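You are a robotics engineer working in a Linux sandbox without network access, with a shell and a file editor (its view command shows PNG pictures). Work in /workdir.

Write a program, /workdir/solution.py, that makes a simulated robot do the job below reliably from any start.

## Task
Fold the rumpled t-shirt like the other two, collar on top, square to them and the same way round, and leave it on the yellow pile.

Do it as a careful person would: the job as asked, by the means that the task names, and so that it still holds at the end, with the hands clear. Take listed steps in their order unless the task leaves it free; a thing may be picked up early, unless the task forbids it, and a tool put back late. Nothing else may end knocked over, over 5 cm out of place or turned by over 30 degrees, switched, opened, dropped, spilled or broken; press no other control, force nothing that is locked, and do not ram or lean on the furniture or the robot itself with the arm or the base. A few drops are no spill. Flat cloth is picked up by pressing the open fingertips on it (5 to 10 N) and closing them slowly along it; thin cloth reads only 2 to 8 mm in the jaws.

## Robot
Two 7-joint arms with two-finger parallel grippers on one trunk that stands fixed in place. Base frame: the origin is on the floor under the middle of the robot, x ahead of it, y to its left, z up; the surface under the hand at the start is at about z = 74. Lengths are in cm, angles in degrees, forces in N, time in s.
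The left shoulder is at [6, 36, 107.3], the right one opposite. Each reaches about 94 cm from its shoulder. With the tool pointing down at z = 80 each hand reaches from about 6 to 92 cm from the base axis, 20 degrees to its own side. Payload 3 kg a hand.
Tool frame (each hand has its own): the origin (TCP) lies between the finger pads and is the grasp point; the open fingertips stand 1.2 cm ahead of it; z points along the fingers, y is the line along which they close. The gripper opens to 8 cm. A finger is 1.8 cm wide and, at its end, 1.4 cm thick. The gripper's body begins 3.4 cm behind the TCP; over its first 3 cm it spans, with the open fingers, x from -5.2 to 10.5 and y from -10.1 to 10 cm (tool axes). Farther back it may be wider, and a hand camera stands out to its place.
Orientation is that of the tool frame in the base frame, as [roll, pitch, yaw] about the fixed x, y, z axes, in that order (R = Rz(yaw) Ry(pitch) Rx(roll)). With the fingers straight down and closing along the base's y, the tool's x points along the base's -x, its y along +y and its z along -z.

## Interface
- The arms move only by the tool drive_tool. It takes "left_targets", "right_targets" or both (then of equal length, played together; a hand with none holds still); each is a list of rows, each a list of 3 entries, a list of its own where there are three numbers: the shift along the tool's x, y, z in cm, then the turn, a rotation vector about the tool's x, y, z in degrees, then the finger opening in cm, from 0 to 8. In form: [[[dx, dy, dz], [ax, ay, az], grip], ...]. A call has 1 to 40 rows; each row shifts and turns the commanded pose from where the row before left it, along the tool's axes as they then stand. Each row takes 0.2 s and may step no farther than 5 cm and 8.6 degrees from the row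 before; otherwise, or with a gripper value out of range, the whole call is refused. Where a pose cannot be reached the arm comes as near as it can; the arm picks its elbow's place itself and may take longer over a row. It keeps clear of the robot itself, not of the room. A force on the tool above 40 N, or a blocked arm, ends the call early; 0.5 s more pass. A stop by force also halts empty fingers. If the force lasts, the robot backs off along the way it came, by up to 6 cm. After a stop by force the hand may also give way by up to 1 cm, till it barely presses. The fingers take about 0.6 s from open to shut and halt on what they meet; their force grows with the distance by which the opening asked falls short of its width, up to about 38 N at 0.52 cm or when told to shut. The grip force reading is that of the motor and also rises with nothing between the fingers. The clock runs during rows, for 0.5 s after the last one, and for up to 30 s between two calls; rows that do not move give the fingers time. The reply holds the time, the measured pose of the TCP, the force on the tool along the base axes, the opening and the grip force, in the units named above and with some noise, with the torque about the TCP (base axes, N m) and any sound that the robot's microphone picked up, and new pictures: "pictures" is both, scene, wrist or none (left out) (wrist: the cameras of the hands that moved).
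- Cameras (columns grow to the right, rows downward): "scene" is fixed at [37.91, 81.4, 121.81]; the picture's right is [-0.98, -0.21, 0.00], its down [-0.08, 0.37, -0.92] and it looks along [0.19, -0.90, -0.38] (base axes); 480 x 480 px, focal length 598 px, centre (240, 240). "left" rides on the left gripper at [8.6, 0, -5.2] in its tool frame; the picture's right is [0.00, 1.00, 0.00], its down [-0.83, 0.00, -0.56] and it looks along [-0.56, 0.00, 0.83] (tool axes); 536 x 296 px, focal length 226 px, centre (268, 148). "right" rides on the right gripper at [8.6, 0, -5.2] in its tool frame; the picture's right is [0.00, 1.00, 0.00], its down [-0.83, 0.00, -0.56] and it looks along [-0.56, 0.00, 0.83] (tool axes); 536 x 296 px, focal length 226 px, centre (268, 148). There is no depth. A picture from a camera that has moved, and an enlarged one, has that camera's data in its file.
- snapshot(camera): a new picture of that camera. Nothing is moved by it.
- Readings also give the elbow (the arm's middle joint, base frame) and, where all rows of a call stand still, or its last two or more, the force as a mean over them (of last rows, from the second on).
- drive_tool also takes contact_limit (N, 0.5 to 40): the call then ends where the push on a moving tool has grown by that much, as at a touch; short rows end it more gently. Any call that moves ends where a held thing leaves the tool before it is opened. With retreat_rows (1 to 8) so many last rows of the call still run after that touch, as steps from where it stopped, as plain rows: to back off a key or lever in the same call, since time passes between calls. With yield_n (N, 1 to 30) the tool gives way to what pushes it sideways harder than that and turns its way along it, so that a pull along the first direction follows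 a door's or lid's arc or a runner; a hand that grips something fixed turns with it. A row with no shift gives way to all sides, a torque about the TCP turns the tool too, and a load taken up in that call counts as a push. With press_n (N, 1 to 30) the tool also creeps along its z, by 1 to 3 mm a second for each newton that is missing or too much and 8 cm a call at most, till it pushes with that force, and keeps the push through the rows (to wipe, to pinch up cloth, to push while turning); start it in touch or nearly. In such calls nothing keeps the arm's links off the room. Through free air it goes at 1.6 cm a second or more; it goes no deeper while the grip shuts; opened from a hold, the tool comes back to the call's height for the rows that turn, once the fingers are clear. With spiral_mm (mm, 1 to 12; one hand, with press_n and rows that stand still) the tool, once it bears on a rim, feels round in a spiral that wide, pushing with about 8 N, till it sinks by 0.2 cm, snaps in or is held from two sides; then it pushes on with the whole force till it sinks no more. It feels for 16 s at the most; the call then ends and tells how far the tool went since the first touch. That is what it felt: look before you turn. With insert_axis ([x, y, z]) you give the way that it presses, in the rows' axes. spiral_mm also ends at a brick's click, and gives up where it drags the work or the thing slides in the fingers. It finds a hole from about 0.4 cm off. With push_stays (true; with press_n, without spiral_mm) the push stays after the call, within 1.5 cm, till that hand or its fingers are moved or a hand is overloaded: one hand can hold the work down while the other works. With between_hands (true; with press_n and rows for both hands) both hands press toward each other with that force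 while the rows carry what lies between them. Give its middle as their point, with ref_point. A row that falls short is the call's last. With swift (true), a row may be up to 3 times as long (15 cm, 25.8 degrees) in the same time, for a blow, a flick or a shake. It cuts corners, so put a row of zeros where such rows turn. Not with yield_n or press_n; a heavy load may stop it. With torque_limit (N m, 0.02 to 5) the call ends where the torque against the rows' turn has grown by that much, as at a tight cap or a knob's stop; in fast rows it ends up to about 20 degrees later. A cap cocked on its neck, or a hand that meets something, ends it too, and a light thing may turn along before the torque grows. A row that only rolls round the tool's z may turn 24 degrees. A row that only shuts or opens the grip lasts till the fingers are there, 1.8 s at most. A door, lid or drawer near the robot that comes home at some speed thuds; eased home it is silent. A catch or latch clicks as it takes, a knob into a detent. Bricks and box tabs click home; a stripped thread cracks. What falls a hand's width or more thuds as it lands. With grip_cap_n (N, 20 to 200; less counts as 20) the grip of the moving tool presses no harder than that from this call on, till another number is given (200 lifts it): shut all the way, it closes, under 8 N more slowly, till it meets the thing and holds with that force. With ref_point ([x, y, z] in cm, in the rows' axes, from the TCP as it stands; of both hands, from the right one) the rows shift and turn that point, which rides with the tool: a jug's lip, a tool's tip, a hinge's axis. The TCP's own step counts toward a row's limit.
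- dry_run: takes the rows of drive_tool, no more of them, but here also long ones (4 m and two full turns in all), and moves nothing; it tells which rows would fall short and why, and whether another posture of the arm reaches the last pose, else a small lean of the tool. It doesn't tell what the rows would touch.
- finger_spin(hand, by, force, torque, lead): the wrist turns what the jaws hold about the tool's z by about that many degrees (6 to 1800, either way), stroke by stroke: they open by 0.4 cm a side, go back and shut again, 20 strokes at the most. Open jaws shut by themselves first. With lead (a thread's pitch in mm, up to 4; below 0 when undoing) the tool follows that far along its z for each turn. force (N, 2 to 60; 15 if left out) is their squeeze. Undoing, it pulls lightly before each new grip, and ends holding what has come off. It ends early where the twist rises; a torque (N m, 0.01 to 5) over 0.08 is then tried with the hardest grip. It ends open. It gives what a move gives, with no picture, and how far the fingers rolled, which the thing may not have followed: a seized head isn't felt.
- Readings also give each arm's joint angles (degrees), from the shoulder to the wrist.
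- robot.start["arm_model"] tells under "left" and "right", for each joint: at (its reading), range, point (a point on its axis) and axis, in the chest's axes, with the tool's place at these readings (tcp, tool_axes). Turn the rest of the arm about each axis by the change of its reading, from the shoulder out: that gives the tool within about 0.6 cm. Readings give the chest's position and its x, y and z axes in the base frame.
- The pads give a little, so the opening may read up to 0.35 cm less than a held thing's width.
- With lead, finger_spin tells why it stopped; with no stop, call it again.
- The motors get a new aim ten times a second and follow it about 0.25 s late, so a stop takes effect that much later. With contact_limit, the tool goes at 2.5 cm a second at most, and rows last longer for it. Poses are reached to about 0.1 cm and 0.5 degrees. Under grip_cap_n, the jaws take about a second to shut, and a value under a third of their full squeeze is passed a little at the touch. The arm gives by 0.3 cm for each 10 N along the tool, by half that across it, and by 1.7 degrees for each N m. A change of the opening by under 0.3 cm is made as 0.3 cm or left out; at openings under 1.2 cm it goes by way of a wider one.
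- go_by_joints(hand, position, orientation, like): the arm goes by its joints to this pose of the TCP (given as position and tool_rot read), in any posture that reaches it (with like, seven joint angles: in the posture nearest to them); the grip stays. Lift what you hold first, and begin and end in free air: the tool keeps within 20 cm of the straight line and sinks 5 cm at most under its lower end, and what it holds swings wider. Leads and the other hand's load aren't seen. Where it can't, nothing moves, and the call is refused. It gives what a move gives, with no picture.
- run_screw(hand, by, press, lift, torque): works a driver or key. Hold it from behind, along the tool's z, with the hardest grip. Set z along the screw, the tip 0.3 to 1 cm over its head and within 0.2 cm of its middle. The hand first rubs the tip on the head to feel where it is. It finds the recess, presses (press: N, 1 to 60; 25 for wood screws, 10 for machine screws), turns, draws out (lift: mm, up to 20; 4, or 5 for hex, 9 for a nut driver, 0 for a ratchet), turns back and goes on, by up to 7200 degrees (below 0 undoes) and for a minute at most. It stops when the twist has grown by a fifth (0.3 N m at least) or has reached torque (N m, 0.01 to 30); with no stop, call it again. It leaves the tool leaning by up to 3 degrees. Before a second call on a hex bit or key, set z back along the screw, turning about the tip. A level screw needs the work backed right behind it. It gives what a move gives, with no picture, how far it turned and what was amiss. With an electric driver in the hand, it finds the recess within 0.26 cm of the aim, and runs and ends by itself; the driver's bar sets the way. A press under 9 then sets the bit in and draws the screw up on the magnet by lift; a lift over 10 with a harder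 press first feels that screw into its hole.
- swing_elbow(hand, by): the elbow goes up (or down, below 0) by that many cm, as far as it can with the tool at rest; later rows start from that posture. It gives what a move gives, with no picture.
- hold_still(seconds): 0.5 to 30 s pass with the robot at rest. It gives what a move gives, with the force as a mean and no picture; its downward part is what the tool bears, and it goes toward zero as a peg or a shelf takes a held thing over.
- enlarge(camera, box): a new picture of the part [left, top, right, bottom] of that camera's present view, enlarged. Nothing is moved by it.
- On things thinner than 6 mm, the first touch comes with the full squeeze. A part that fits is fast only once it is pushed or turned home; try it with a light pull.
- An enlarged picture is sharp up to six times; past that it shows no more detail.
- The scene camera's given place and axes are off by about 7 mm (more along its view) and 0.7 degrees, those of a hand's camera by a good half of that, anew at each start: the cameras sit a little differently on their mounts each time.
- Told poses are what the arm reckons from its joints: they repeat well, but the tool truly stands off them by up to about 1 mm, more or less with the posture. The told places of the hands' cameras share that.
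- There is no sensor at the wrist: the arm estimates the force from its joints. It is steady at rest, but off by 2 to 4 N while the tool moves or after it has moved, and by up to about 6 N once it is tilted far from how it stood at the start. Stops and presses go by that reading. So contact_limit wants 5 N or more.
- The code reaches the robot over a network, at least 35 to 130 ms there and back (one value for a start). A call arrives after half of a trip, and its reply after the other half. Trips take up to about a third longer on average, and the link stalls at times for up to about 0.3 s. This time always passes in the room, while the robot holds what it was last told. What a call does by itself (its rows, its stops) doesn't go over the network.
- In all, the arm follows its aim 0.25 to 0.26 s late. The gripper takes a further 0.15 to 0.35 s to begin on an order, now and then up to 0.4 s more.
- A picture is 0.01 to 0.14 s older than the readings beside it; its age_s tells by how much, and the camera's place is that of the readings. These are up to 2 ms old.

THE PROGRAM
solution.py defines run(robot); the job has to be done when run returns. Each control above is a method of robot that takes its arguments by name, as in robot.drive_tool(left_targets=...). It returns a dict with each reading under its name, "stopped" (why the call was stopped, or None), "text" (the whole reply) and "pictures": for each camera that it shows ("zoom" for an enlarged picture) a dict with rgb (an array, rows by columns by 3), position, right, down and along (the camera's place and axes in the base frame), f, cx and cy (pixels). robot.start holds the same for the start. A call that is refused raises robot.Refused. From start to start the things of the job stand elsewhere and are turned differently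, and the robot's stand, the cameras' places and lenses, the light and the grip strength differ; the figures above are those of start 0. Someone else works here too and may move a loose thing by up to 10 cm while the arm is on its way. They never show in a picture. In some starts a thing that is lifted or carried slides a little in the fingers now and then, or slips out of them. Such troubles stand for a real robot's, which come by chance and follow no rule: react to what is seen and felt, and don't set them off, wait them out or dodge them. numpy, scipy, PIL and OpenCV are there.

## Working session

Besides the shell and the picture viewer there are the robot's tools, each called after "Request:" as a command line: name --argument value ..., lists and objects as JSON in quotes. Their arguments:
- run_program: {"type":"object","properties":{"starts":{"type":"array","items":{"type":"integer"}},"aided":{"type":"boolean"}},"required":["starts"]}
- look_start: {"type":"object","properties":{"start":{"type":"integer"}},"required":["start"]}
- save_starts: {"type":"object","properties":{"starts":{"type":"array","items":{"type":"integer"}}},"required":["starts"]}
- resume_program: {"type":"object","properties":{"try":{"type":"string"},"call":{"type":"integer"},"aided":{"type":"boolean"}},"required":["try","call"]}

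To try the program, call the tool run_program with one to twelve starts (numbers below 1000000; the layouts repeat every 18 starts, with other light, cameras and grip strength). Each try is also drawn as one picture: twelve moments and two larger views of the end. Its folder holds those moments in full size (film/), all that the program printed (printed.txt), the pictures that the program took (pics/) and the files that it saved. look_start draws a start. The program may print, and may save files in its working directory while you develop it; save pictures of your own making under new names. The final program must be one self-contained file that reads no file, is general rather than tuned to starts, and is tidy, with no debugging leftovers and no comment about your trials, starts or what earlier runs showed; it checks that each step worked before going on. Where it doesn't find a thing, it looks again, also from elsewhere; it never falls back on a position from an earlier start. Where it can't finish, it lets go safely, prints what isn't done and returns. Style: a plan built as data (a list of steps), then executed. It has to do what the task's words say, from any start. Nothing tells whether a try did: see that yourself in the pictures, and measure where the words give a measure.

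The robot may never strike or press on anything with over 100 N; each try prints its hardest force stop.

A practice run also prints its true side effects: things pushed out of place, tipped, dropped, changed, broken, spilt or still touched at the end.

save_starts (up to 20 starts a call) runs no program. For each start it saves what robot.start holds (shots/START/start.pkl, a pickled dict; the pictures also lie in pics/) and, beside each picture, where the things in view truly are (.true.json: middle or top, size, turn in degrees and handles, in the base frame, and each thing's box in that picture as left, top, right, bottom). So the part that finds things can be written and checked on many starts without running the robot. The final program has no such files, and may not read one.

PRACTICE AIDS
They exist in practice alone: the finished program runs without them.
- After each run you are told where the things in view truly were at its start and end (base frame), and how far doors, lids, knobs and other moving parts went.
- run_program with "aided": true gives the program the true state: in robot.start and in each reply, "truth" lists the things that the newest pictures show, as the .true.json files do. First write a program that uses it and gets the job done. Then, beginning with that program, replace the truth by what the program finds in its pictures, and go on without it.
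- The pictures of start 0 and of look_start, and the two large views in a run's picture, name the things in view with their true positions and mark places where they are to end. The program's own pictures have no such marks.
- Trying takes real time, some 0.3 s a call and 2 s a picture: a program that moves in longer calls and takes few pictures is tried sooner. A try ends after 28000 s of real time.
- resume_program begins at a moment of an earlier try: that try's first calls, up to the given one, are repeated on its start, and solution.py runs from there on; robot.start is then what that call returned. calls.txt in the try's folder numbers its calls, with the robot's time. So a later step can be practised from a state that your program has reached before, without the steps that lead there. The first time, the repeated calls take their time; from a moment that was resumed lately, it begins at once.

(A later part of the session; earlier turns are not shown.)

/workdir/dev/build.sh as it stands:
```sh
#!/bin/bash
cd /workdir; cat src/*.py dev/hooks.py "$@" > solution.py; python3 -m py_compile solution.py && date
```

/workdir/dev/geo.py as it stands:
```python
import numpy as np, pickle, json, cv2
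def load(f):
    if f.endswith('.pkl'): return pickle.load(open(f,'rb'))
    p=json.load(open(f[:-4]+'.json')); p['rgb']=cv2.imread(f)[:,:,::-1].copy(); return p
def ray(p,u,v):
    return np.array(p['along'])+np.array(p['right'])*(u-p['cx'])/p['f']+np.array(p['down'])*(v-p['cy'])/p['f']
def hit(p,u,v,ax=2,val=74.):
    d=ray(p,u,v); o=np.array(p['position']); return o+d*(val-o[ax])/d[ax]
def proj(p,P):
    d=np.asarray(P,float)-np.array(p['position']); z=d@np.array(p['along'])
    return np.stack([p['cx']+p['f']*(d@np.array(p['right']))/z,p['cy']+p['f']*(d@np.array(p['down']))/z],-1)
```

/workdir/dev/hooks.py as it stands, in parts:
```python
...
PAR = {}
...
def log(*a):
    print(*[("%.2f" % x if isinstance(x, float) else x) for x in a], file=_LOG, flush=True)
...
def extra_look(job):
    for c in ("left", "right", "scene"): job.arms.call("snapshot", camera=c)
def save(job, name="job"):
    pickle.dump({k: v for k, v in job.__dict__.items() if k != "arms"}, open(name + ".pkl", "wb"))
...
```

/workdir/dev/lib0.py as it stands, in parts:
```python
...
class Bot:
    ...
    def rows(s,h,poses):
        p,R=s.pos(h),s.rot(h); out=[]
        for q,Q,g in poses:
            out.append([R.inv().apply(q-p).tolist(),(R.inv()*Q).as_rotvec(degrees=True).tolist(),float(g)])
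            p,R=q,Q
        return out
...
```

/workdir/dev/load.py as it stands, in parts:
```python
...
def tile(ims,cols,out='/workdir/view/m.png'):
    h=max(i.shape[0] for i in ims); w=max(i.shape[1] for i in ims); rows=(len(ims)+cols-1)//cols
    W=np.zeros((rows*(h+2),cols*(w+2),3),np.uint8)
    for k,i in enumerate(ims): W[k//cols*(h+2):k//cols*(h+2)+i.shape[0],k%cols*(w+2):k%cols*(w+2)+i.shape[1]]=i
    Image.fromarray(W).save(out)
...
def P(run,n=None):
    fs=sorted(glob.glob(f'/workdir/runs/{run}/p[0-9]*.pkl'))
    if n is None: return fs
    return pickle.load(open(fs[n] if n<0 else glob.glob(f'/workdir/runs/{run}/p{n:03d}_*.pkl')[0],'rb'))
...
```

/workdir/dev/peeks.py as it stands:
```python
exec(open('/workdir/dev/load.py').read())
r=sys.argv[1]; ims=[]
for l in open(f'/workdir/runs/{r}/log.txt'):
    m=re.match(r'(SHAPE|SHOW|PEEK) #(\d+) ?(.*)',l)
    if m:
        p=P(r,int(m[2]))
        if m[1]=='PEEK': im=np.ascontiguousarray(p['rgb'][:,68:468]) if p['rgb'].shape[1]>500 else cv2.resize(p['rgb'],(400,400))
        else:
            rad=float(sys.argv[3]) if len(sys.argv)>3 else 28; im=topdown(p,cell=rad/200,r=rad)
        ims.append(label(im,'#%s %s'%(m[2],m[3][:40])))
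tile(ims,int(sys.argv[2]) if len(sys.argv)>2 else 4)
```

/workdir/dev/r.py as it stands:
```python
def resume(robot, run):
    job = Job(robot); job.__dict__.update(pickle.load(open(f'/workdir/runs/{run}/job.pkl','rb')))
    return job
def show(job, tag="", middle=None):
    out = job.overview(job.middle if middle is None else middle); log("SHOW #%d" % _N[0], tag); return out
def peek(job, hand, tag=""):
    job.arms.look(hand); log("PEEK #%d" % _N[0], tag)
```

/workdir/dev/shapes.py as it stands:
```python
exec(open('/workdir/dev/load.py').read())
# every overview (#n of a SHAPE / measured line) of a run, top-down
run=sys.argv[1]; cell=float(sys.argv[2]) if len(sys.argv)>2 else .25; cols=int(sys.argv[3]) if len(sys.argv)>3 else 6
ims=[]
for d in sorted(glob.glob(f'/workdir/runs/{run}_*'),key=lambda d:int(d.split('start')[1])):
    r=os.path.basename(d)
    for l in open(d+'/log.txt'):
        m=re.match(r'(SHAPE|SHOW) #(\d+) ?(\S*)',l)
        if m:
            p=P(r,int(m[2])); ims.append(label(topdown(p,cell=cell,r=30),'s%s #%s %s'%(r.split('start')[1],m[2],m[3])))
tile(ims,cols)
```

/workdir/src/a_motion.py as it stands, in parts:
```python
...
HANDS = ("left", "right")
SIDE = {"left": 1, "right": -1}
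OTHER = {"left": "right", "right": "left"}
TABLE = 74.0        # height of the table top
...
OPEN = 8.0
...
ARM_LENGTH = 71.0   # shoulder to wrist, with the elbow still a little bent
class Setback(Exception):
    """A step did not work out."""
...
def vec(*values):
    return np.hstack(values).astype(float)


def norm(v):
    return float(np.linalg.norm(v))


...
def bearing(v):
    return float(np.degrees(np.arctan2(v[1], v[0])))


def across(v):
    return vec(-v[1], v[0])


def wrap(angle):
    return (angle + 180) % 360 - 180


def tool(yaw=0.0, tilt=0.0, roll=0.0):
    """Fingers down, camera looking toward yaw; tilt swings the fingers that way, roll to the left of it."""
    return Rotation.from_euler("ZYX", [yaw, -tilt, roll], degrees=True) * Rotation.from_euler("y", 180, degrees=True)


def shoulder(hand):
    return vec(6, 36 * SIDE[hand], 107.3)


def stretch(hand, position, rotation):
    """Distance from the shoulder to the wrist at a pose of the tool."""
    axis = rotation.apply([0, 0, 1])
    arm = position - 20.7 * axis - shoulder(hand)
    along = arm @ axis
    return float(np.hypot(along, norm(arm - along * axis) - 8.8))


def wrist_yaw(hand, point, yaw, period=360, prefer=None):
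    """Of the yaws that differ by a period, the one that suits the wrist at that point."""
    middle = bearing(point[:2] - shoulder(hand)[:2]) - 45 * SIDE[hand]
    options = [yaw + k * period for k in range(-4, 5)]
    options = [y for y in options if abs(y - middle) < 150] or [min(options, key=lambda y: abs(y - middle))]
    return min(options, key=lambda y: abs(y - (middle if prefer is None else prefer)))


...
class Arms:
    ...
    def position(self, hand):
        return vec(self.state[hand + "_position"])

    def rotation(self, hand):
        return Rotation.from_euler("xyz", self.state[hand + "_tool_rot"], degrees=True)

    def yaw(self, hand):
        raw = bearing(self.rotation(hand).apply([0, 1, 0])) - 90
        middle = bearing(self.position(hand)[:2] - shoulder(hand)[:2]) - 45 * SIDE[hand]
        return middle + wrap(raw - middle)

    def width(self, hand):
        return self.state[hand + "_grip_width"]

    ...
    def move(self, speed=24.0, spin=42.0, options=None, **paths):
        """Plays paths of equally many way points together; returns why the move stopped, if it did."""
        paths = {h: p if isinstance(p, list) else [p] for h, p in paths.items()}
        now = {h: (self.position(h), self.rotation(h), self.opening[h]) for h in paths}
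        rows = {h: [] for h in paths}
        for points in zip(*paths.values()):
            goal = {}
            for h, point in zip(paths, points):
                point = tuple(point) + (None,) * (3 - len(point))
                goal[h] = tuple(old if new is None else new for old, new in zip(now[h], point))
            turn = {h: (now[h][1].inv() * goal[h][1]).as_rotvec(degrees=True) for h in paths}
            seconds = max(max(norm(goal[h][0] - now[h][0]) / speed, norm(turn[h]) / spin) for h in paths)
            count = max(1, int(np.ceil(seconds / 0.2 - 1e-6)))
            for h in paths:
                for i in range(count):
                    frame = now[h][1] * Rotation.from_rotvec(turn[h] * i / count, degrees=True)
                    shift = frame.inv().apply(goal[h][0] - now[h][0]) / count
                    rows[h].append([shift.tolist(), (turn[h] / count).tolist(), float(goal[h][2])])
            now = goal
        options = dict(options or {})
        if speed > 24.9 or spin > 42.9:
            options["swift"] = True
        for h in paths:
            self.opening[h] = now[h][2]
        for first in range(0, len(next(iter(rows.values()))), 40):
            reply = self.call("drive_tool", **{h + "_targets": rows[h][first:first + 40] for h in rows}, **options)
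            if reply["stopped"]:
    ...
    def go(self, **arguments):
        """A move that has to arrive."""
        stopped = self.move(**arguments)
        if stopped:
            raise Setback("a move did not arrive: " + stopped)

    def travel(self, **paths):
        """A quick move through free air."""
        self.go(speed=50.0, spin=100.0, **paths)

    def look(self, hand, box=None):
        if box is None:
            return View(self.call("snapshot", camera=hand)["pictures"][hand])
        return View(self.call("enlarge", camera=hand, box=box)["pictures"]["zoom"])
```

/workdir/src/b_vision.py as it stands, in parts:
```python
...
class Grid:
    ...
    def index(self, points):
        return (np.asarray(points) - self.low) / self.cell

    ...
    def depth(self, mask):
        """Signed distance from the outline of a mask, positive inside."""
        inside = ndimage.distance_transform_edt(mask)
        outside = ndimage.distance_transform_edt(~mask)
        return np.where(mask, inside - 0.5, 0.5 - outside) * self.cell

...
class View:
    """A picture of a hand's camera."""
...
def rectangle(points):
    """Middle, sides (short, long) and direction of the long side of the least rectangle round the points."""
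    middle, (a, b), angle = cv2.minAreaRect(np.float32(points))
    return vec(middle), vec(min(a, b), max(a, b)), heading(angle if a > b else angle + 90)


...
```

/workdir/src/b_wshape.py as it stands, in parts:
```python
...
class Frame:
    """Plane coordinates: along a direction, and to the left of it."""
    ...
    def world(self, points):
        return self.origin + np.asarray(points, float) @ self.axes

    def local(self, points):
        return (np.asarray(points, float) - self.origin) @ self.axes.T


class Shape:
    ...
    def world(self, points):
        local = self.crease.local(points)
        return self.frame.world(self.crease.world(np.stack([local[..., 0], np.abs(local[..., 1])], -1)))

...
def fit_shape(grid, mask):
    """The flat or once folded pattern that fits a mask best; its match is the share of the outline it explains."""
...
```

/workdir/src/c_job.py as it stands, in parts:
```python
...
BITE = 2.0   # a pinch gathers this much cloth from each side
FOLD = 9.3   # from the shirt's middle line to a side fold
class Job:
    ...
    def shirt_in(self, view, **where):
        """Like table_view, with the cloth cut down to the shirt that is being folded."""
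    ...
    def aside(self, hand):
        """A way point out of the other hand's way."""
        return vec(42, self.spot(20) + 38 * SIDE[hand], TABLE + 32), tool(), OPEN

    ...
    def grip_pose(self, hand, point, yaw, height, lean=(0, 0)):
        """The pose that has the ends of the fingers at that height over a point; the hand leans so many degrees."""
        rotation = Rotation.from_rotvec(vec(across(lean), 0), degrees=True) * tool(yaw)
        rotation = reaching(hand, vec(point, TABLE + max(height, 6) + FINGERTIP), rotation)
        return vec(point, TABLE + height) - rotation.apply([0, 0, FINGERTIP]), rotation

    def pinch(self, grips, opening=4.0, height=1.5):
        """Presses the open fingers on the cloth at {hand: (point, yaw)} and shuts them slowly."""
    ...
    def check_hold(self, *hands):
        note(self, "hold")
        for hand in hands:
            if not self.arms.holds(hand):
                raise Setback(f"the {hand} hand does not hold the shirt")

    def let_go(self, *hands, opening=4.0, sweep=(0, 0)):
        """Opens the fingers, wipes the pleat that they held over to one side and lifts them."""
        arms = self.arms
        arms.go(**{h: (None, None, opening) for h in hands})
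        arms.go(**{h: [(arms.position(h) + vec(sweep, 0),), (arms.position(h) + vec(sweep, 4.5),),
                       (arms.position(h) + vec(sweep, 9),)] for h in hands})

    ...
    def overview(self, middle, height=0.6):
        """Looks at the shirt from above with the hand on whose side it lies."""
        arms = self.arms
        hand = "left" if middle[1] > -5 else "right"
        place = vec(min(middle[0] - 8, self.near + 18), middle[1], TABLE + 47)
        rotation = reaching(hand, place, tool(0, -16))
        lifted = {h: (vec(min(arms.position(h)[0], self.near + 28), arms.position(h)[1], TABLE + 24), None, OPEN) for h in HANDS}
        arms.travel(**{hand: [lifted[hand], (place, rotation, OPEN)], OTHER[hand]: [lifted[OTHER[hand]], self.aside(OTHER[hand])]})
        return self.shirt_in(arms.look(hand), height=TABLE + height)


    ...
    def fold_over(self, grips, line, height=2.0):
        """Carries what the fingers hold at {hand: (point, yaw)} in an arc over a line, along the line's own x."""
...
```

View /workdir/view/m.png

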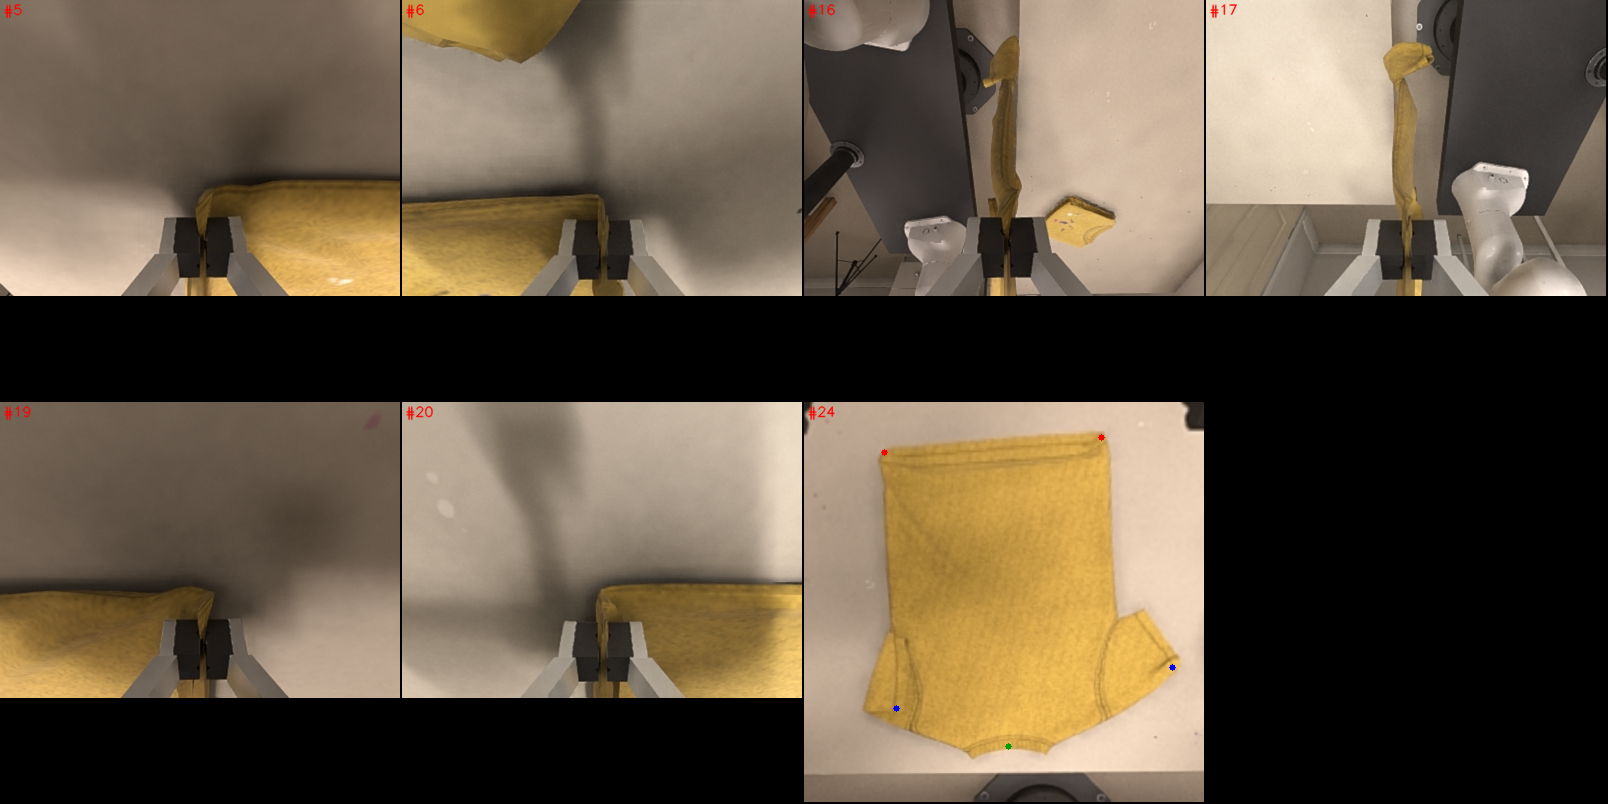

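```bash
cd /workdir && tail -1 runs/012_start0/calls.txt
cat > dev/e7.py <<'E'
def side_fold(job, grid, mask, frame, side, inset=1.8):
    a = job.arms
    pts = frame.local(grid.xy[mask]) * (1, side)
    hem_u = np.percentile(pts[(pts[:,1] > 10) & (pts[:,0] < 8), 0], 1)
    edge = pts[np.abs(pts[:,0] - hem_u - 2.2) < 0.6, 1].max()
    sl = pts[pts[:,0] > 24]; tip = sl[np.argmax(sl[:,1] + 0.5*sl[:,0])]
    inner = frame.local(grid.xy[grid.depth(mask) > 1.8]) * (1, side)
    holds = [vec(hem_u + 2.2, edge - inset), inner[np.argmin(np.linalg.norm(inner - tip + (0, 1), axis=1))]]
    places = sorted([frame.world(p * (1, side)) for p in holds], key=lambda p: p[0])
    line = Frame(frame.world((0, side * FOLD)), frame.angle - 90 * side)
    far = PAR['far']
    ang = wrap(frame.angle + 90) % 180 - 90 if False else (frame.angle + 90) % 180 - 90
    grips = {far: (places[1], ang - 180 * SIDE[far]), OTHER[far]: (places[0], ang)}
    log('holds', holds, grips)
    a.travel(**{h: (*job.grip_pose(h, g[0], g[1], 16), 4.0) for h, g in grips.items()})
    job.pinch(grips)
    job.fold_over({h: (p + line.axes[0] * BITE, yaw) for h, (p, yaw) in grips.items()}, line, 2.2)
def run(robot):
    PAR.update(press=0.2, loss=1.0, lean=15.0, sweep=2.5, far='left')
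    job = resume(robot, '012_start0'); a = job.arms
    try:
        grid, rgb, mask, seen = job.shirt_in(View(robot.start['pictures']['left']), height=TABLE + 0.6)
        shape = fit_shape(grid, mask); frame = shape.frame
        log(shape.match, frame.origin, frame.angle)
        side_fold(job, grid, mask, frame, 1)
        show(job)
        side_fold(job, grid, mask, frame, -1)
        show(job); save(job)
    except Exception as e:
        log(traceback.format_exc()); extra_look(job)
    print(open('log.txt').read()[-2500:])
E
dev/build.sh dev/r.py dev/e7.py
```

```text
83 107.9 s snapshot
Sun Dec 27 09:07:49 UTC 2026
```

Request:
resume_program --try "012_start0" --call 83 --aided true

```text
start 0: the program ran to its end; ended at 130 s after 13 calls; force stops 0; side effects: none; picture: runs/013_start0/film.png
truly, at the start (base frame, cm): yellow pile top [52.2, -29.4, 78.0], turned -122.0 degrees; yellow t-shirt middle [70.3, 33.3, 76.2], its own corners (two of the hem, then the upper outer ends) [[75.0, 36.3, 74.3], [69.9, 32.7, 74.2], [66.2, 39.0, 74.1], [76.2, 22.5, 74.2]], the middle of its top edge [66.2, 29.2, 74.2], 22% lying open; yellow pile middle [51.5, -29.6, 77.1], turned -121.0 degrees; folded yellow t-shirt middle [52.4, -29.3, 75.0], turned -123.0 degrees
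truly, at the end (base frame, cm): yellow pile top [52.2, -29.4, 78.0], turned -122.0 degrees; yellow t-shirt middle [54.0, 13.9, 74.5], its own corners (two of the hem, then the upper outer ends) [[75.2, 27.2, 75.0], [76.6, 7.8, 75.9], [46.1, 15.8, 74.9], [39.1, 25.9, 74.9]], the middle of its top edge [34.1, 10.0, 74.2], 72% lying open; yellow pile middle [51.5, -29.6, 77.1], turned -121.0 degrees; folded yellow t-shirt middle [52.4, -29.3, 75.0], turned -123.0 degrees
0.97 [75.5 13. ] -177.99
holds [array([ 1.2, 14. ]), array([31.3, 22.5])] {'left': (array([74.8, -1. ]), np.float64(-177.98669568616057)), 'right': (array([ 45. , -10.6]), np.float64(2.013304313839427))}
   touch #4 t 117.20 l [74.83, -0.98, 75.56] Fz1.2 w4.0 g0.0 r [44.95, -10.63, 75.47] Fz2.7 w4.0 g0.0
   hold #5 t 119.80 l [74.81, -0.97, 76.82] Fz0.8 w0.43 g10.2 r [44.93, -10.65, 76.78] Fz-0.8 w0.37 g11.3
   hold #6 t 121.20 l [74.81, -0.97, 76.82] Fz0.7 w0.34 g38.3 r [44.95, -10.64, 76.78] Fz-0.8 w0.31 g38.3
   hold #7 t 124.70 l [74.6, 5.66, 77.43] Fz1.9 w0.34 g38.0 r [44.25, 13.11, 77.41] Fz0.2 w0.31 g38.1
   !! #10 ['left hand out of reach, approached as far as the arm can: row 3 (row 3: the arm would meet the other arm; short by 3.5 cm and 0.0 degrees)', 'right hand out of reach, approached as far as the arm can: row 3 (row 3: the arm would meet the other arm; short by 2.1 cm and 0.0 degrees)', 'stopped in row 4 (left hand): the arm was blocked (arm near the other arm); the commanded pose is now the measured one']
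Traceback (most recent call last):
  File "solution.py", line 854, in run
    show(job)
    ~~~~^^^^^
  File "solution.py", line 826, in show
    out = job.overview(job.middle if middle is None else middle); log("SHOW #%d" % _N[0], tag); return out
  File "solution.py", line 634, in overview
    arms.travel(**{hand: [lifted[hand], (place, rotation, OPEN)], OTHER[hand]: [lifted[OTHER[hand]], self.aside(OTHER[hand])]})
    ~~~~~~~~~~~^^^^^^^^^^^^^^^^^^^^^^^^^^^^^^^^^^^^^^^^^^^^^^^^^^^^^^^^^^^^^^^^^^^^^^^^^^^^^^^^^^^^^^^^^^^^^^^^^^^^^^^^^^^^^^^^
  File "solution.py", line 158, in travel
    self.go(speed=50.0, spin=100.0, **paths)
    ~~~~~~~^^^^^^^^^^^^^^^^^^^^^^^^^^^^^^^^^
  File "solution.py", line 154, in go
    raise Setback("a move did not arrive: " + stopped)
<run_path>.Setback: a move did not arrive: stopped in row 4 (left hand): the arm was blocked (arm near the other arm); the commanded pose is now the measured one

   TRUE #11 [[75.2, 27.2, 75.0], [76.6, 7.8, 75.9], [46.1, 15.8, 74.9], [39.1, 25.9, 74.9]] neck [34.1, 10.0, 74.2] open 0.72 top 76.70
   TRUE #12 [[75.2, 27.2, 75.0], [76.6, 7.8, 75.9], [46.1, 15.8, 74.9], [39.1, 25.9, 74.9]] neck [34.1, 10.0, 74.2] open 0.72 top 76.70
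   TRUE #13 [[75.2, 27.2, 75.0], [76.6, 7.8, 75.9], [46.1, 15.8, 74.9], [39.1, 25.9, 74.9]] neck [34.1, 10.0, 74.2] open 0.72 top 76.70
```

```bash
cd /workdir; python3 dev/peeks.py 013_start0 2 25
```

```text
Traceback (most recent call last):
  File "/workdir/dev/peeks.py", line 11, in <module>
    tile(ims,int(sys.argv[2]) if len(sys.argv)>2 else 4)
    ~~~~^^^^^^^^^^^^^^^^^^^^^^^^^^^^^^^^^^^^^^^^^^^^^^^^
  File "<string>", line 11, in tile
ValueError: max() iterable argument is empty
```

View /workdir/view/m.png

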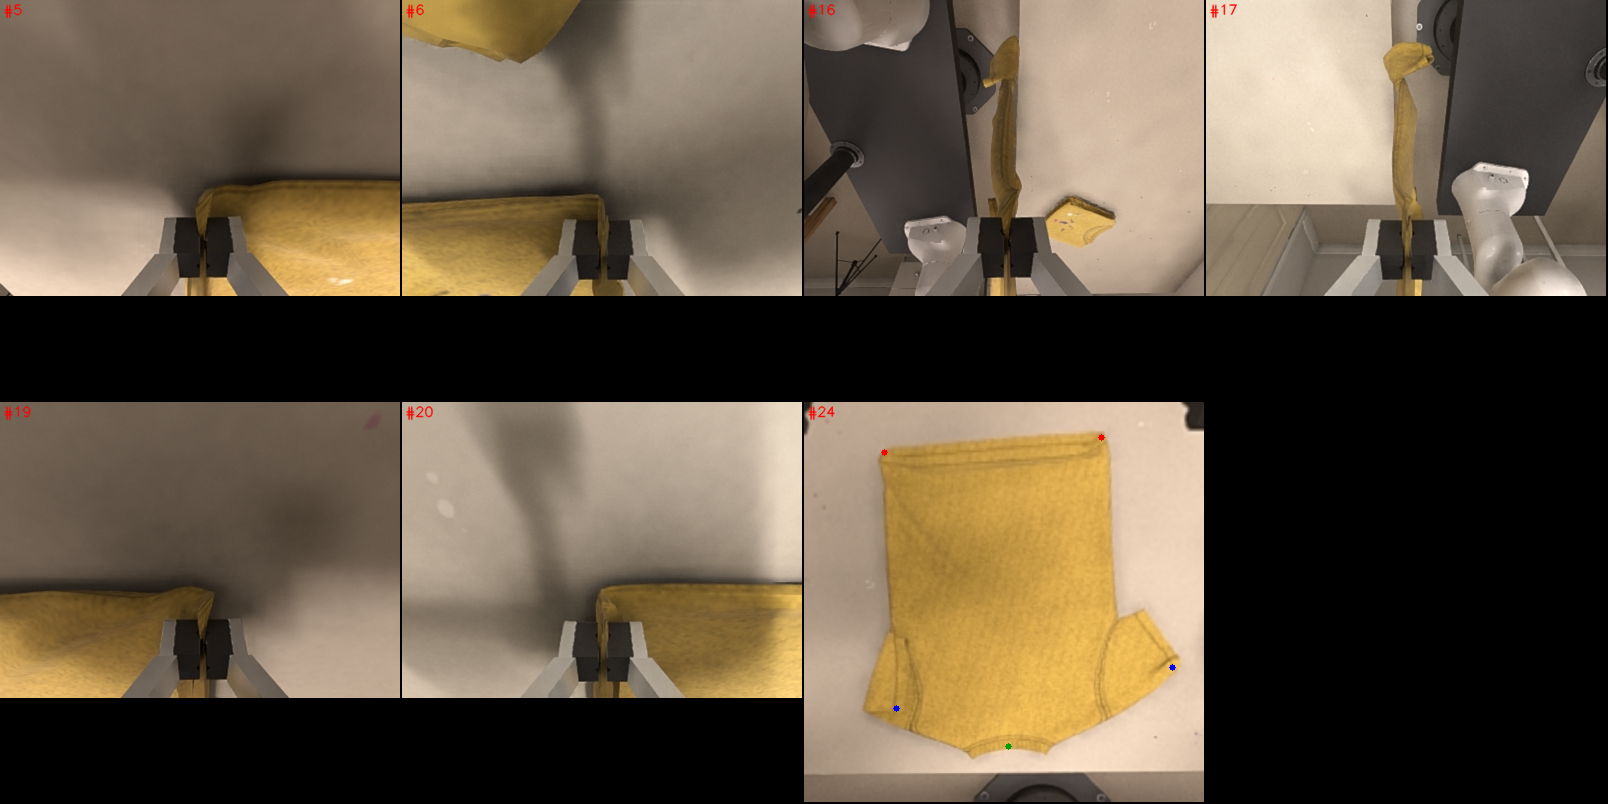

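```bash
cd /workdir && ls runs/013_start0 runs/013_start0/film; cat > /tmp/a.py <<'E'
exec(open('/workdir/dev/load.py').read())
ims=[np.ascontiguousarray(P('013_start0',n)['rgb']) for n in (11,12,13)]
tile(ims,3)
E
python3 /tmp/a.py
```

```text
runs/013_start0:
calls.txt
film
film.png
log.txt
p011_left.pkl
p012_right.pkl
p013_scene.pkl
pics
printed.txt
solution.py

runs/013_start0/film:
00_77s.png
01_83s.png
02_89s.png
03_95s.png
04_102s.png
05_108s.png
06_108s.png
07_114s.png
08_121s.png
09_129s.png
10_130s.png
11_130s.png
```

View /workdir/runs/013_start0/film.png

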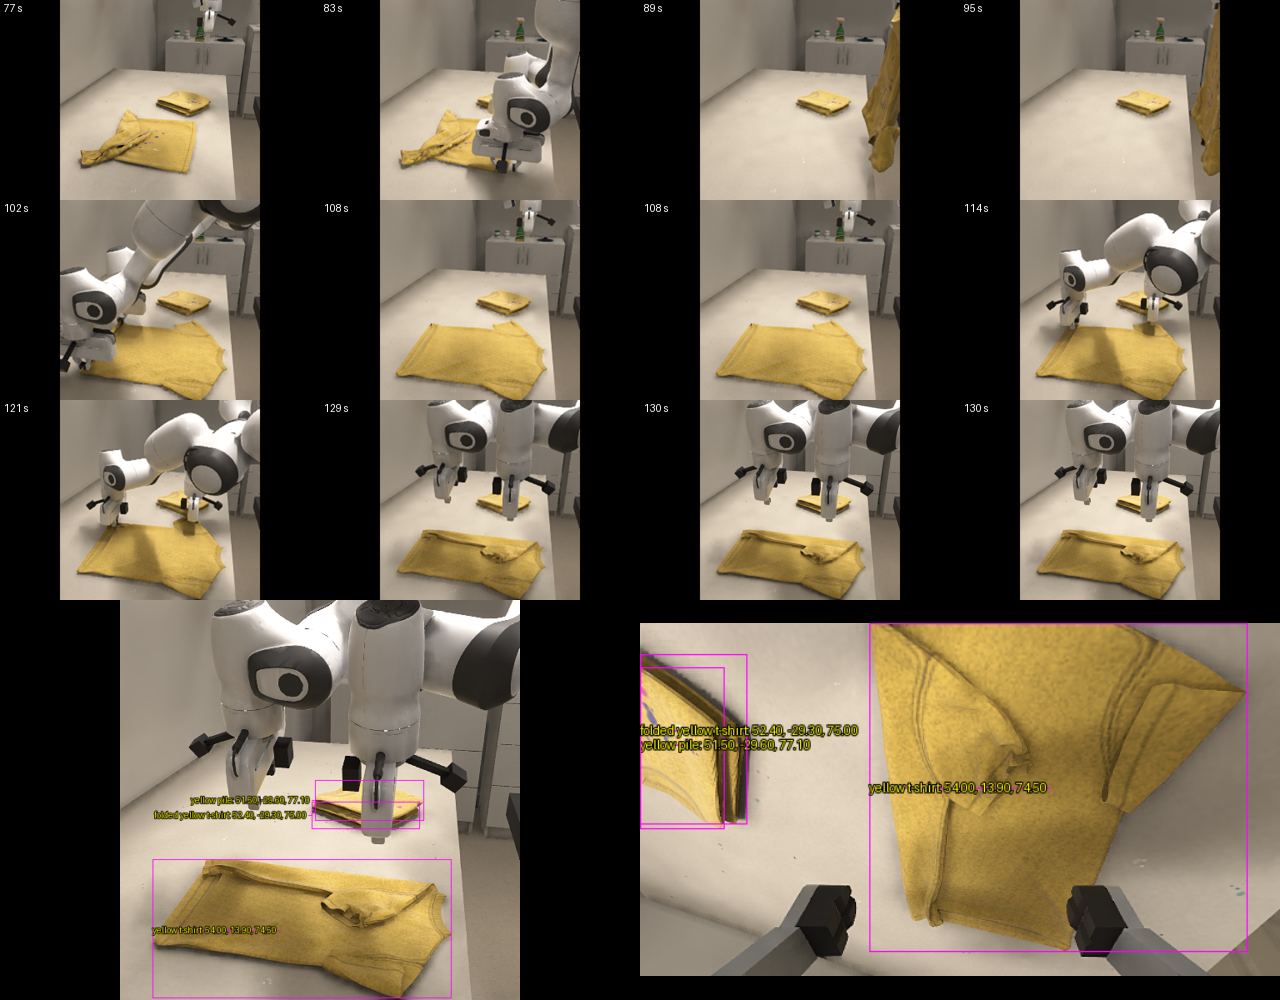

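```bash
cd /workdir && tail -1 runs/013_start0/calls.txt; python3 - <<'E'
s=open('/workdir/src/c_job.py').read()
a=s.index("        lifted = {h: (vec(min(arms.position(h)[0], self.near + 28)"); b=s.index("        return self.shirt_in(arms.look(hand), height=TABLE + height)")
s=s[:a]+'''        apart = {h: (vec(arms.position(h)[0], arms.position(h)[1] + 12 * SIDE[h], TABLE + 22), None, OPEN) for h in HANDS}
        for h in HANDS:
            if stretch(h, apart[h][0], arms.rotation(h)) > ARM_LENGTH - 3:
                apart[h][0][0] -= 6
        arms.travel(**{hand: [apart[hand], (place, rotation, OPEN)], OTHER[hand]: [apart[OTHER[hand]], self.aside(OTHER[hand])]})
'''+s[b:]
open('/workdir/src/c_job.py','w').write(s)
s=open('/workdir/dev/e7.py').read()
open('/workdir/dev/f1.py','w').write(s[:s.index('def run')])
E
cat > dev/e8.py <<'E'
def run(robot):
    PAR.update(press=0.2, loss=1.0, lean=15.0, sweep=2.5, far='left')
    job = resume(robot, '012_start0'); a = job.arms
    try:
        a.travel(left=(vec(65,28,100),), right=(vec(42,-15,100),))
        grid, rgb, mask, seen = show(job)
        shape = fit_shape(grid, mask); frame = shape.frame
        log(shape.match, frame.origin, frame.angle, 'crease', shape.crease.angle, shape.crease.local((22,0)))
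        side_fold(job, grid, mask, frame, -1 if shape.crease.local((22,-20))[1] > 0 else 1)
        grid, rgb, mask, seen = show(job); save(job)
        log(rectangle(grid.xy[mask]))
    except Exception as e:
        log(traceback.format_exc()); extra_look(job)
    print(open('log.txt').read()[-2500:])
E
dev/build.sh dev/r.py dev/f1.py dev/e8.py
```

```text
96 129.8 s snapshot
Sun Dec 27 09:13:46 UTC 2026
```

Request:
resume_program --try "013_start0" --call 96 --aided true

```text
start 0: the program ran to its end; ended at 132 s after 4 calls; force stops 0; side effects: none; picture: runs/014_start0/film.png
truly, at the start (base frame, cm): yellow pile top [52.2, -29.4, 78.0], turned -122.0 degrees; yellow t-shirt middle [70.3, 33.3, 76.2], its own corners (two of the hem, then the upper outer ends) [[75.0, 36.3, 74.3], [69.9, 32.7, 74.2], [66.2, 39.0, 74.1], [76.2, 22.5, 74.2]], the middle of its top edge [66.2, 29.2, 74.2], 22% lying open; yellow pile middle [51.5, -29.6, 77.1], turned -121.0 degrees; folded yellow t-shirt middle [52.4, -29.3, 75.0], turned -123.0 degrees
truly, at the end (base frame, cm): yellow pile top [52.2, -29.4, 78.0], turned -122.0 degrees; yellow t-shirt middle [54.0, 13.9, 74.5], its own corners (two of the hem, then the upper outer ends) [[75.2, 27.2, 75.0], [76.6, 7.8, 75.9], [46.1, 15.8, 74.9], [39.1, 25.9, 74.9]], the middle of its top edge [34.1, 10.0, 74.2], 72% lying open
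   !! #1 ['right hand out of reach, approached as far as the arm can: row 1 (row 1: the arm would meet the other arm; short by 3.9 cm and 0.0 degrees)']
Traceback (most recent call last):
  File "solution.py", line 853, in run
    a.travel(left=(vec(65,28,100),), right=(vec(42,-15,100),))
    ~~~~~~~~^^^^^^^^^^^^^^^^^^^^^^^^^^^^^^^^^^^^^^^^^^^^^^^^^^
  File "solution.py", line 158, in travel
    self.go(speed=50.0, spin=100.0, **paths)
    ~~~~~~~^^^^^^^^^^^^^^^^^^^^^^^^^^^^^^^^^
  File "solution.py", line 154, in go
    raise Setback("a move did not arrive: " + stopped)
<run_path>.Setback: a move did not arrive: out of reach

   TRUE #2 [[75.2, 27.2, 75.0], [76.6, 7.8, 75.9], [46.1, 15.8, 74.9], [39.1, 25.9, 74.9]] neck [34.1, 10.0, 74.2] open 0.72 top 76.70
   TRUE #3 [[75.2, 27.2, 75.0], [76.6, 7.8, 75.9], [46.1, 15.8, 74.9], [39.1, 25.9, 74.9]] neck [34.1, 10.0, 74.2] open 0.72 top 76.70
   TRUE #4 [[75.2, 27.2, 75.0], [76.6, 7.8, 75.9], [46.1, 15.8, 74.9], [39.1, 25.9, 74.9]] neck [34.1, 10.0, 74.2] open 0.72 top 76.70
```

```bash
cd /workdir; python3 dev/peeks.py 014_start0 2 25
```

```text
Traceback (most recent call last):
  File "/workdir/dev/peeks.py", line 11, in <module>
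    tile(ims,int(sys.argv[2]) if len(sys.argv)>2 else 4)
    ~~~~^^^^^^^^^^^^^^^^^^^^^^^^^^^^^^^^^^^^^^^^^^^^^^^^
  File "<string>", line 11, in tile
ValueError: max() iterable argument is empty
```

View /workdir/view/m.png

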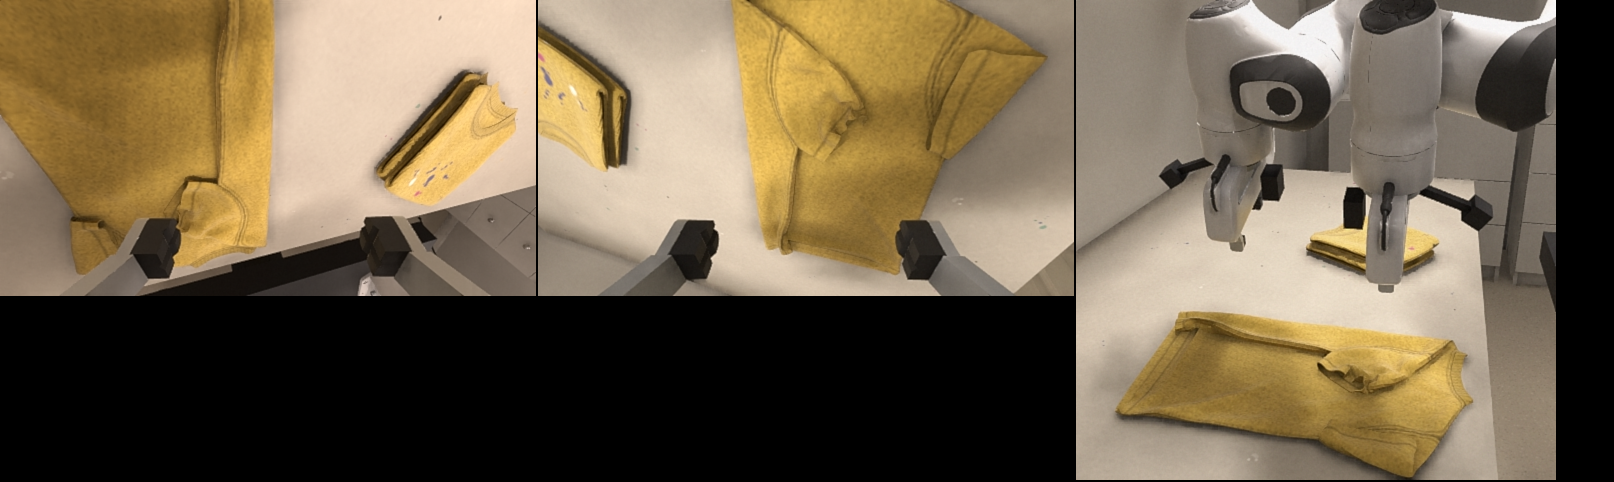

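```bash
cd /workdir && python3 - <<'E'
s=open('/workdir/src/a_motion.py').read()
s=s.replace('''        """A quick move through free air."""
        self.go(speed=50.0, spin=100.0, **paths)
''','''        """A quick move through free air; arms that get in each other's way take turns."""
        stopped = self.move(speed=50.0, spin=100.0, **paths)
        waiting = list(paths) * 2 if stopped and "force" not in stopped else []
        while waiting and stopped:
            hand = waiting.pop(0)
            goal = paths[hand][-1] if isinstance(paths[hand], list) else paths[hand]
            if not self.move(speed=24.0, spin=42.0, **{hand: goal}):
                paths.pop(hand)
                waiting = [h for h in waiting if h != hand]
                stopped = stopped if paths else None
        if stopped:
            raise Setback("a move did not arrive: " + stopped)
''')
open('/workdir/src/a_motion.py','w').write(s)
E
dev/build.sh dev/r.py dev/f1.py dev/e8.py
```

```text
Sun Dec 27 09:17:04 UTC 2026
```

Request:
resume_program --try "013_start0" --call 96 --aided true

```text
start 0: the program ran to its end; ended at 144 s after 10 calls; force stops 0; side effects: none; picture: runs/015_start0/film.png
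truly, at the start (base frame, cm): yellow pile top [52.2, -29.4, 78.0], turned -122.0 degrees; yellow t-shirt middle [70.3, 33.3, 76.2], its own corners (two of the hem, then the upper outer ends) [[75.0, 36.3, 74.3], [69.9, 32.7, 74.2], [66.2, 39.0, 74.1], [76.2, 22.5, 74.2]], the middle of its top edge [66.2, 29.2, 74.2], 22% lying open; yellow pile middle [51.5, -29.6, 77.1], turned -121.0 degrees; folded yellow t-shirt middle [52.4, -29.3, 75.0], turned -123.0 degrees
truly, at the end (base frame, cm): yellow pile top [52.2, -29.4, 78.0], turned -122.0 degrees; yellow t-shirt middle [54.0, 13.9, 74.5], its own corners (two of the hem, then the upper outer ends) [[75.2, 27.2, 75.0], [76.6, 7.8, 75.9], [46.1, 15.8, 74.9], [39.1, 25.9, 74.9]], the middle of its top edge [34.1, 10.0, 74.2], 72% lying open; yellow pile middle [51.5, -29.6, 77.1], turned -121.0 degrees
   !! #1 ['right hand out of reach, approached as far as the arm can: row 1 (row 1: the arm would meet the other arm; short by 3.9 cm and 0.0 degrees)']
   !! #4 ['left hand out of reach, approached as far as the arm can: row 7 (row 7: joint 2, 7 at its end (1 is at the shoulder); short by 1.5 cm and 7.0 degrees)']
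   !! #5 ['left hand out of reach, approached as far as the arm can: row 1 (row 1: joint 2, 7 at its end (1 is at the shoulder); short by 1.7 cm and 8.0 degrees)']
   !! #7 ['left hand out of reach, approached as far as the arm can: row 1 (row 1: joint 2, 7 at its end (1 is at the shoulder); short by 1.6 cm and 8.0 degrees)']
Traceback (most recent call last):
  File "solution.py", line 864, in run
    grid, rgb, mask, seen = show(job)
                            ~~~~^^^^^
  File "solution.py", line 839, in show
    out = job.overview(job.middle if middle is None else middle); log("SHOW #%d" % _N[0], tag); return out
  File "solution.py", line 647, in overview
    arms.travel(**{hand: [apart[hand], (place, rotation, OPEN)], OTHER[hand]: [apart[OTHER[hand]], self.aside(OTHER[hand])]})
    ~~~~~~~~~~~^^^^^^^^^^^^^^^^^^^^^^^^^^^^^^^^^^^^^^^^^^^^^^^^^^^^^^^^^^^^^^^^^^^^^^^^^^^^^^^^^^^^^^^^^^^^^^^^^^^^^^^^^^^^^^
  File "solution.py", line 168, in travel
    raise Setback("a move did not arrive: " + stopped)
<run_path>.Setback: a move did not arrive: out of reach

   TRUE #8 [[75.2, 27.2, 75.0], [76.6, 7.8, 75.9], [46.1, 15.8, 74.9], [39.1, 25.9, 74.9]] neck [34.1, 10.0, 74.2] open 0.72 top 76.70
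   TRUE #9 [[75.2, 27.2, 75.0], [76.6, 7.8, 75.9], [46.1, 15.8, 74.9], [39.1, 25.9, 74.9]] neck [34.1, 10.0, 74.2] open 0.72 top 76.70
   TRUE #10 [[75.2, 27.2, 75.0], [76.6, 7.8, 75.9], [46.1, 15.8, 74.9], [39.1, 25.9, 74.9]] neck [34.1, 10.0, 74.2] open 0.72 top 76.70
```

```bash
cd /workdir; python3 dev/peeks.py 015_start0 2 25
```

```text
Traceback (most recent call last):
  File "/workdir/dev/peeks.py", line 11, in <module>
    tile(ims,int(sys.argv[2]) if len(sys.argv)>2 else 4)
    ~~~~^^^^^^^^^^^^^^^^^^^^^^^^^^^^^^^^^^^^^^^^^^^^^^^^
  File "<string>", line 11, in tile
ValueError: max() iterable argument is empty
```

```bash
cd /workdir && python3 - <<'E'
s=open('/workdir/src/a_motion.py').read()
a=s.index("            turn = {h: (now[h][1].inv() * goal[h][1])"); b=s.index("            now = goal")
s=s[:a]+'''            swing = {h: yaw_of(h, *goal[h][:2]) - yaw_of(h, *now[h][:2]) for h in paths}
            rest = {h: (now[h][1].inv() * about_z(-swing[h]) * goal[h][1]).as_rotvec(degrees=True) for h in paths}
            seconds = max(max(norm(goal[h][0] - now[h][0]) / speed, (abs(swing[h]) + norm(rest[h])) / spin) for h in paths)
            count = max(1, int(np.ceil(seconds / 0.2 - 1e-6)))
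            for h in paths:
                frames = [about_z(swing[h] * t) * now[h][1] * Rotation.from_rotvec(rest[h] * t, degrees=True)
                          for t in np.linspace(0, 1, count + 1)]
                for frame, following in zip(frames, frames[1:]):
                    shift = frame.inv().apply(goal[h][0] - now[h][0]) / count
                    turn = (frame.inv() * following).as_rotvec(degrees=True)
                    rows[h].append([shift.tolist(), turn.tolist(), float(goal[h][2])])
'''+s[b:]
a=s.index("    def yaw(self, hand):"); b=s.index("    def width(self, hand):")
s=s[:a]+s[b:]
s=s.replace('''def wrist_yaw(hand''','''def yaw_of(hand, position, rotation):
    """The yaw of a pose, counted the way round that the wrist can turn."""
    middle = bearing(position[:2] - shoulder(hand)[:2]) - 45 * SIDE[hand]
    return middle + wrap(bearing(rotation.apply([0, 1, 0])) - 90 - middle)


def wrist_yaw(hand''')
s=s.replace('''def tool(yaw''','''def about_z(angle):
    return Rotation.from_euler("z", angle, degrees=True)


def tool(yaw''')
open('/workdir/src/a_motion.py','w').write(s)
E
grep -n "arms.yaw\|\.yaw(" src/*.py; dev/build.sh dev/r.py dev/f1.py dev/e8.py
```

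```text
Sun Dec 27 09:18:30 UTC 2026
```

Request:
resume_program --try "013_start0" --call 96 --aided true

```text
start 0: the program ran to its end; ended at 163 s after 16 calls; force stops 0; side effects: none; picture: runs/016_start0/film.png
truly, at the start (base frame, cm): yellow pile top [52.2, -29.4, 78.0], turned -122.0 degrees; yellow t-shirt middle [70.3, 33.3, 76.2], its own corners (two of the hem, then the upper outer ends) [[75.0, 36.3, 74.3], [69.9, 32.7, 74.2], [66.2, 39.0, 74.1], [76.2, 22.5, 74.2]], the middle of its top edge [66.2, 29.2, 74.2], 22% lying open; yellow pile middle [51.5, -29.6, 77.1], turned -121.0 degrees; folded yellow t-shirt middle [52.4, -29.3, 75.0], turned -123.0 degrees
truly, at the end (base frame, cm): yellow pile top [52.2, -29.4, 78.0], turned -122.0 degrees; yellow t-shirt middle [54.2, 12.6, 74.9], its own corners (two of the hem, then the upper outer ends) [[75.8, 16.9, 75.4], [76.8, 9.4, 75.7], [46.1, 16.9, 74.7], [40.3, 11.6, 76.1]], the middle of its top edge [34.1, 11.1, 74.2], 52% lying open; yellow pile middle [51.5, -29.6, 77.1], turned -121.0 degrees; folded yellow t-shirt middle [52.4, -29.3, 75.0], turned -123.0 degrees
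   !! #1 ['right hand out of reach, approached as far as the arm can: row 1 (row 1: the arm would meet the other arm; short by 3.9 cm and 0.0 degrees)']
   TRUE #5 [[75.2, 27.2, 75.0], [76.6, 7.8, 75.9], [46.1, 15.8, 74.9], [39.1, 25.9, 74.9]] neck [34.1, 10.0, 74.2] open 0.72 top 76.70
SHOW #5 
0.93 [75.8 11.9] -176.79 crease 177.65 [0.  8.3]
holds [array([ 1.9, 14.1]), array([35. , 18.1])] {'left': (array([73.1, 25.8]), np.float64(-176.7863010428954)), 'right': (array([39.8, 28. ]), np.float64(3.2136989571046115))}
   touch #9 t 150.40 l [73.12, 25.93, 75.58] Fz0.9 w4.0 g0.0 r [39.75, 27.95, 75.68] Fz2.2 w4.0 g0.1
   hold #10 t 152.90 l [73.09, 25.93, 76.83] Fz0.3 w0.37 g6.2 r [39.7, 27.88, 76.89] Fz0.7 w0.4 g38.2
   hold #11 t 154.40 l [73.09, 25.94, 76.84] Fz0.4 w0.31 g37.6 r [39.71, 27.89, 76.91] Fz0.6 w0.4 g37.3
   hold #12 t 156.60 l [73.49, 19.0, 77.34] Fz0.0 w0.31 g38.1 r [40.71, 13.15, 77.44] Fz1.1 w0.4 g38.1
   TRUE #16 [[75.8, 16.9, 75.4], [76.8, 9.4, 75.7], [46.1, 16.9, 74.7], [40.3, 11.6, 76.1]] neck [34.1, 11.1, 74.2] open 0.52 top 77.90
SHOW #16 
(array([55.1, 12.2]), array([18.2, 45. ]), array([1. , 0.1]))
```

```bash
cd /workdir; python3 dev/peeks.py 016_start0 2 25
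```

```text
(no output)
```

View /workdir/view/m.png

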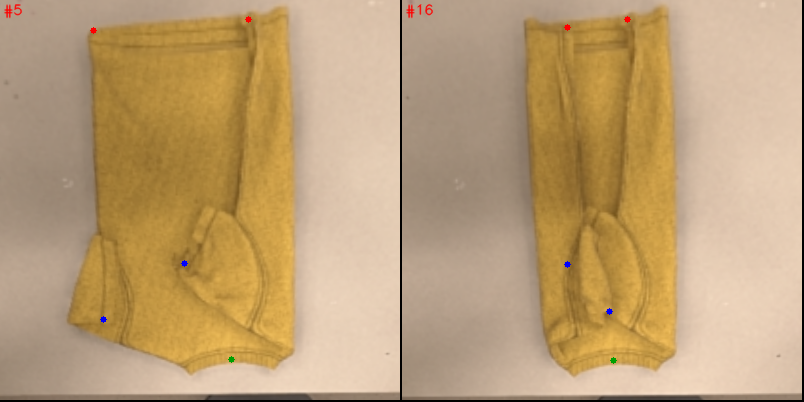

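```bash
cd /workdir && tail -1 runs/016_start0/calls.txt
cat > dev/f2.py <<'E'
def strip_frame(job, grid, mask, toward):
    middle, sides, d = rectangle(grid.xy[mask])
    if abs(d @ toward) < 0.7: sides, d = sides[::-1], across(d)
    f = Frame(middle, bearing(d * np.sign(d @ toward)))
    log('rect', middle, sides, f.angle, 'fill', mask.sum() * grid.cell ** 2 / np.prod(sides))
    return f, sides[1], sides[0]
def half_fold(job, grid, mask, toward, two=False, inset=2.0):
    a = job.arms
    f, L, W = strip_frame(job, grid, mask, toward)   # x toward the hem
    pts = f.local(grid.xy[mask])
    offs = {'left': 6.2, 'right': -6.2} if two else {'left': 0.0}
    grips = {}
    for h, v in offs.items():
        end = pts[np.abs(pts[:,1] - v) < 1, 0].max()
        grips[h] = (f.world((end - inset, v)), f.angle - 90 * SIDE[h])
    line = Frame(f.world((-L/2 + PAR['top'], 0)), f.angle + 180)
    a.travel(**{h: (*job.grip_pose(h, g[0], g[1], 16), 4.0) for h, g in grips.items()})
    job.pinch(grips, height=2.5)
    for h in grips: peek(job, h)
    job.fold_over({h: (p + line.axes[0] * BITE, yaw) for h, (p, yaw) in grips.items()}, line, 3.5)
    job.middle = line.world((11, 0))
def carry(job, grid, mask, toward, target, inset=1.5, opening=5.0):
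    a = job.arms
    f, L, W = strip_frame(job, grid, mask, toward)   # x toward the crease
    pts = f.local(grid.xy[mask]); end = pts[np.abs(pts[:,1]) < 1, 0].max()
    point = f.world((end - inset, 0)); yaw = f.angle + 90; turn = wrap(target.angle - f.angle)
    a.travel(left=job.aside('left'), right=(*job.grip_pose('right', point, yaw, 16), opening))
    job.pinch({'right': (point, yaw)}, height=4.0, opening=opening)
    peek(job, 'right')
    drop = L - inset - opening / 2
    def st(along, height): return job.grip_pose('right', target.world((L/2 - along, 0)), yaw + turn, 4.2 + height)
    back = point - f.axes[0] * drop * 0.7
    a.go(spin=60.0, right=[job.grip_pose('right', point - f.axes[0]*2, yaw, 10), job.grip_pose('right', back, yaw, drop + 2), job.grip_pose('right', back, yaw, drop + 9), st(-5, drop + 4)])
    job.check_hold('right'); peek(job, 'right'); peek(job, 'scene')
    a.go(speed=15.0, right=[st(-4, drop - 1), st(drop - 4, 5), st(drop - 0.5, 2.5)])
    job.check_hold('right'); peek(job, 'right')
    job.let_go('right', sweep=-target.axes[0] * 2.0, opening=5.0)
    a.travel(right=(vec(target.origin - vec(9, 0), TABLE + 32), tool(0, -10), OPEN))
    peek(job, 'right'); log('SHOW #%d' % _N[0]); peek(job, 'scene')
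E
cat > dev/e9.py <<'E'
def run(robot):
    PAR.update(press=0.2, loss=1.5, lean=15.0, sweep=2.5, top=23.0)
    job = resume(robot, '016_start0'); a = job.arms
    try:
        grid, rgb, mask, seen = job.shirt_in(View(robot.start['pictures']['left']), height=TABLE + 1.0)
        half_fold(job, grid, mask, vec(1, 0), two=False)
        grid, rgb, mask, seen = show(job); save(job); peek(job, 'scene')
        carry(job, grid, mask, vec(1, 0), Frame((51.7, -29.5), -31.5))
    except Exception as e:
        log(traceback.format_exc()); extra_look(job)
    print(open('log.txt').read()[-2500:])
E
dev/build.sh dev/r.py dev/f2.py dev/e9.py
```

```text
112 162.9 s snapshot
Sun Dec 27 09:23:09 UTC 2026
```

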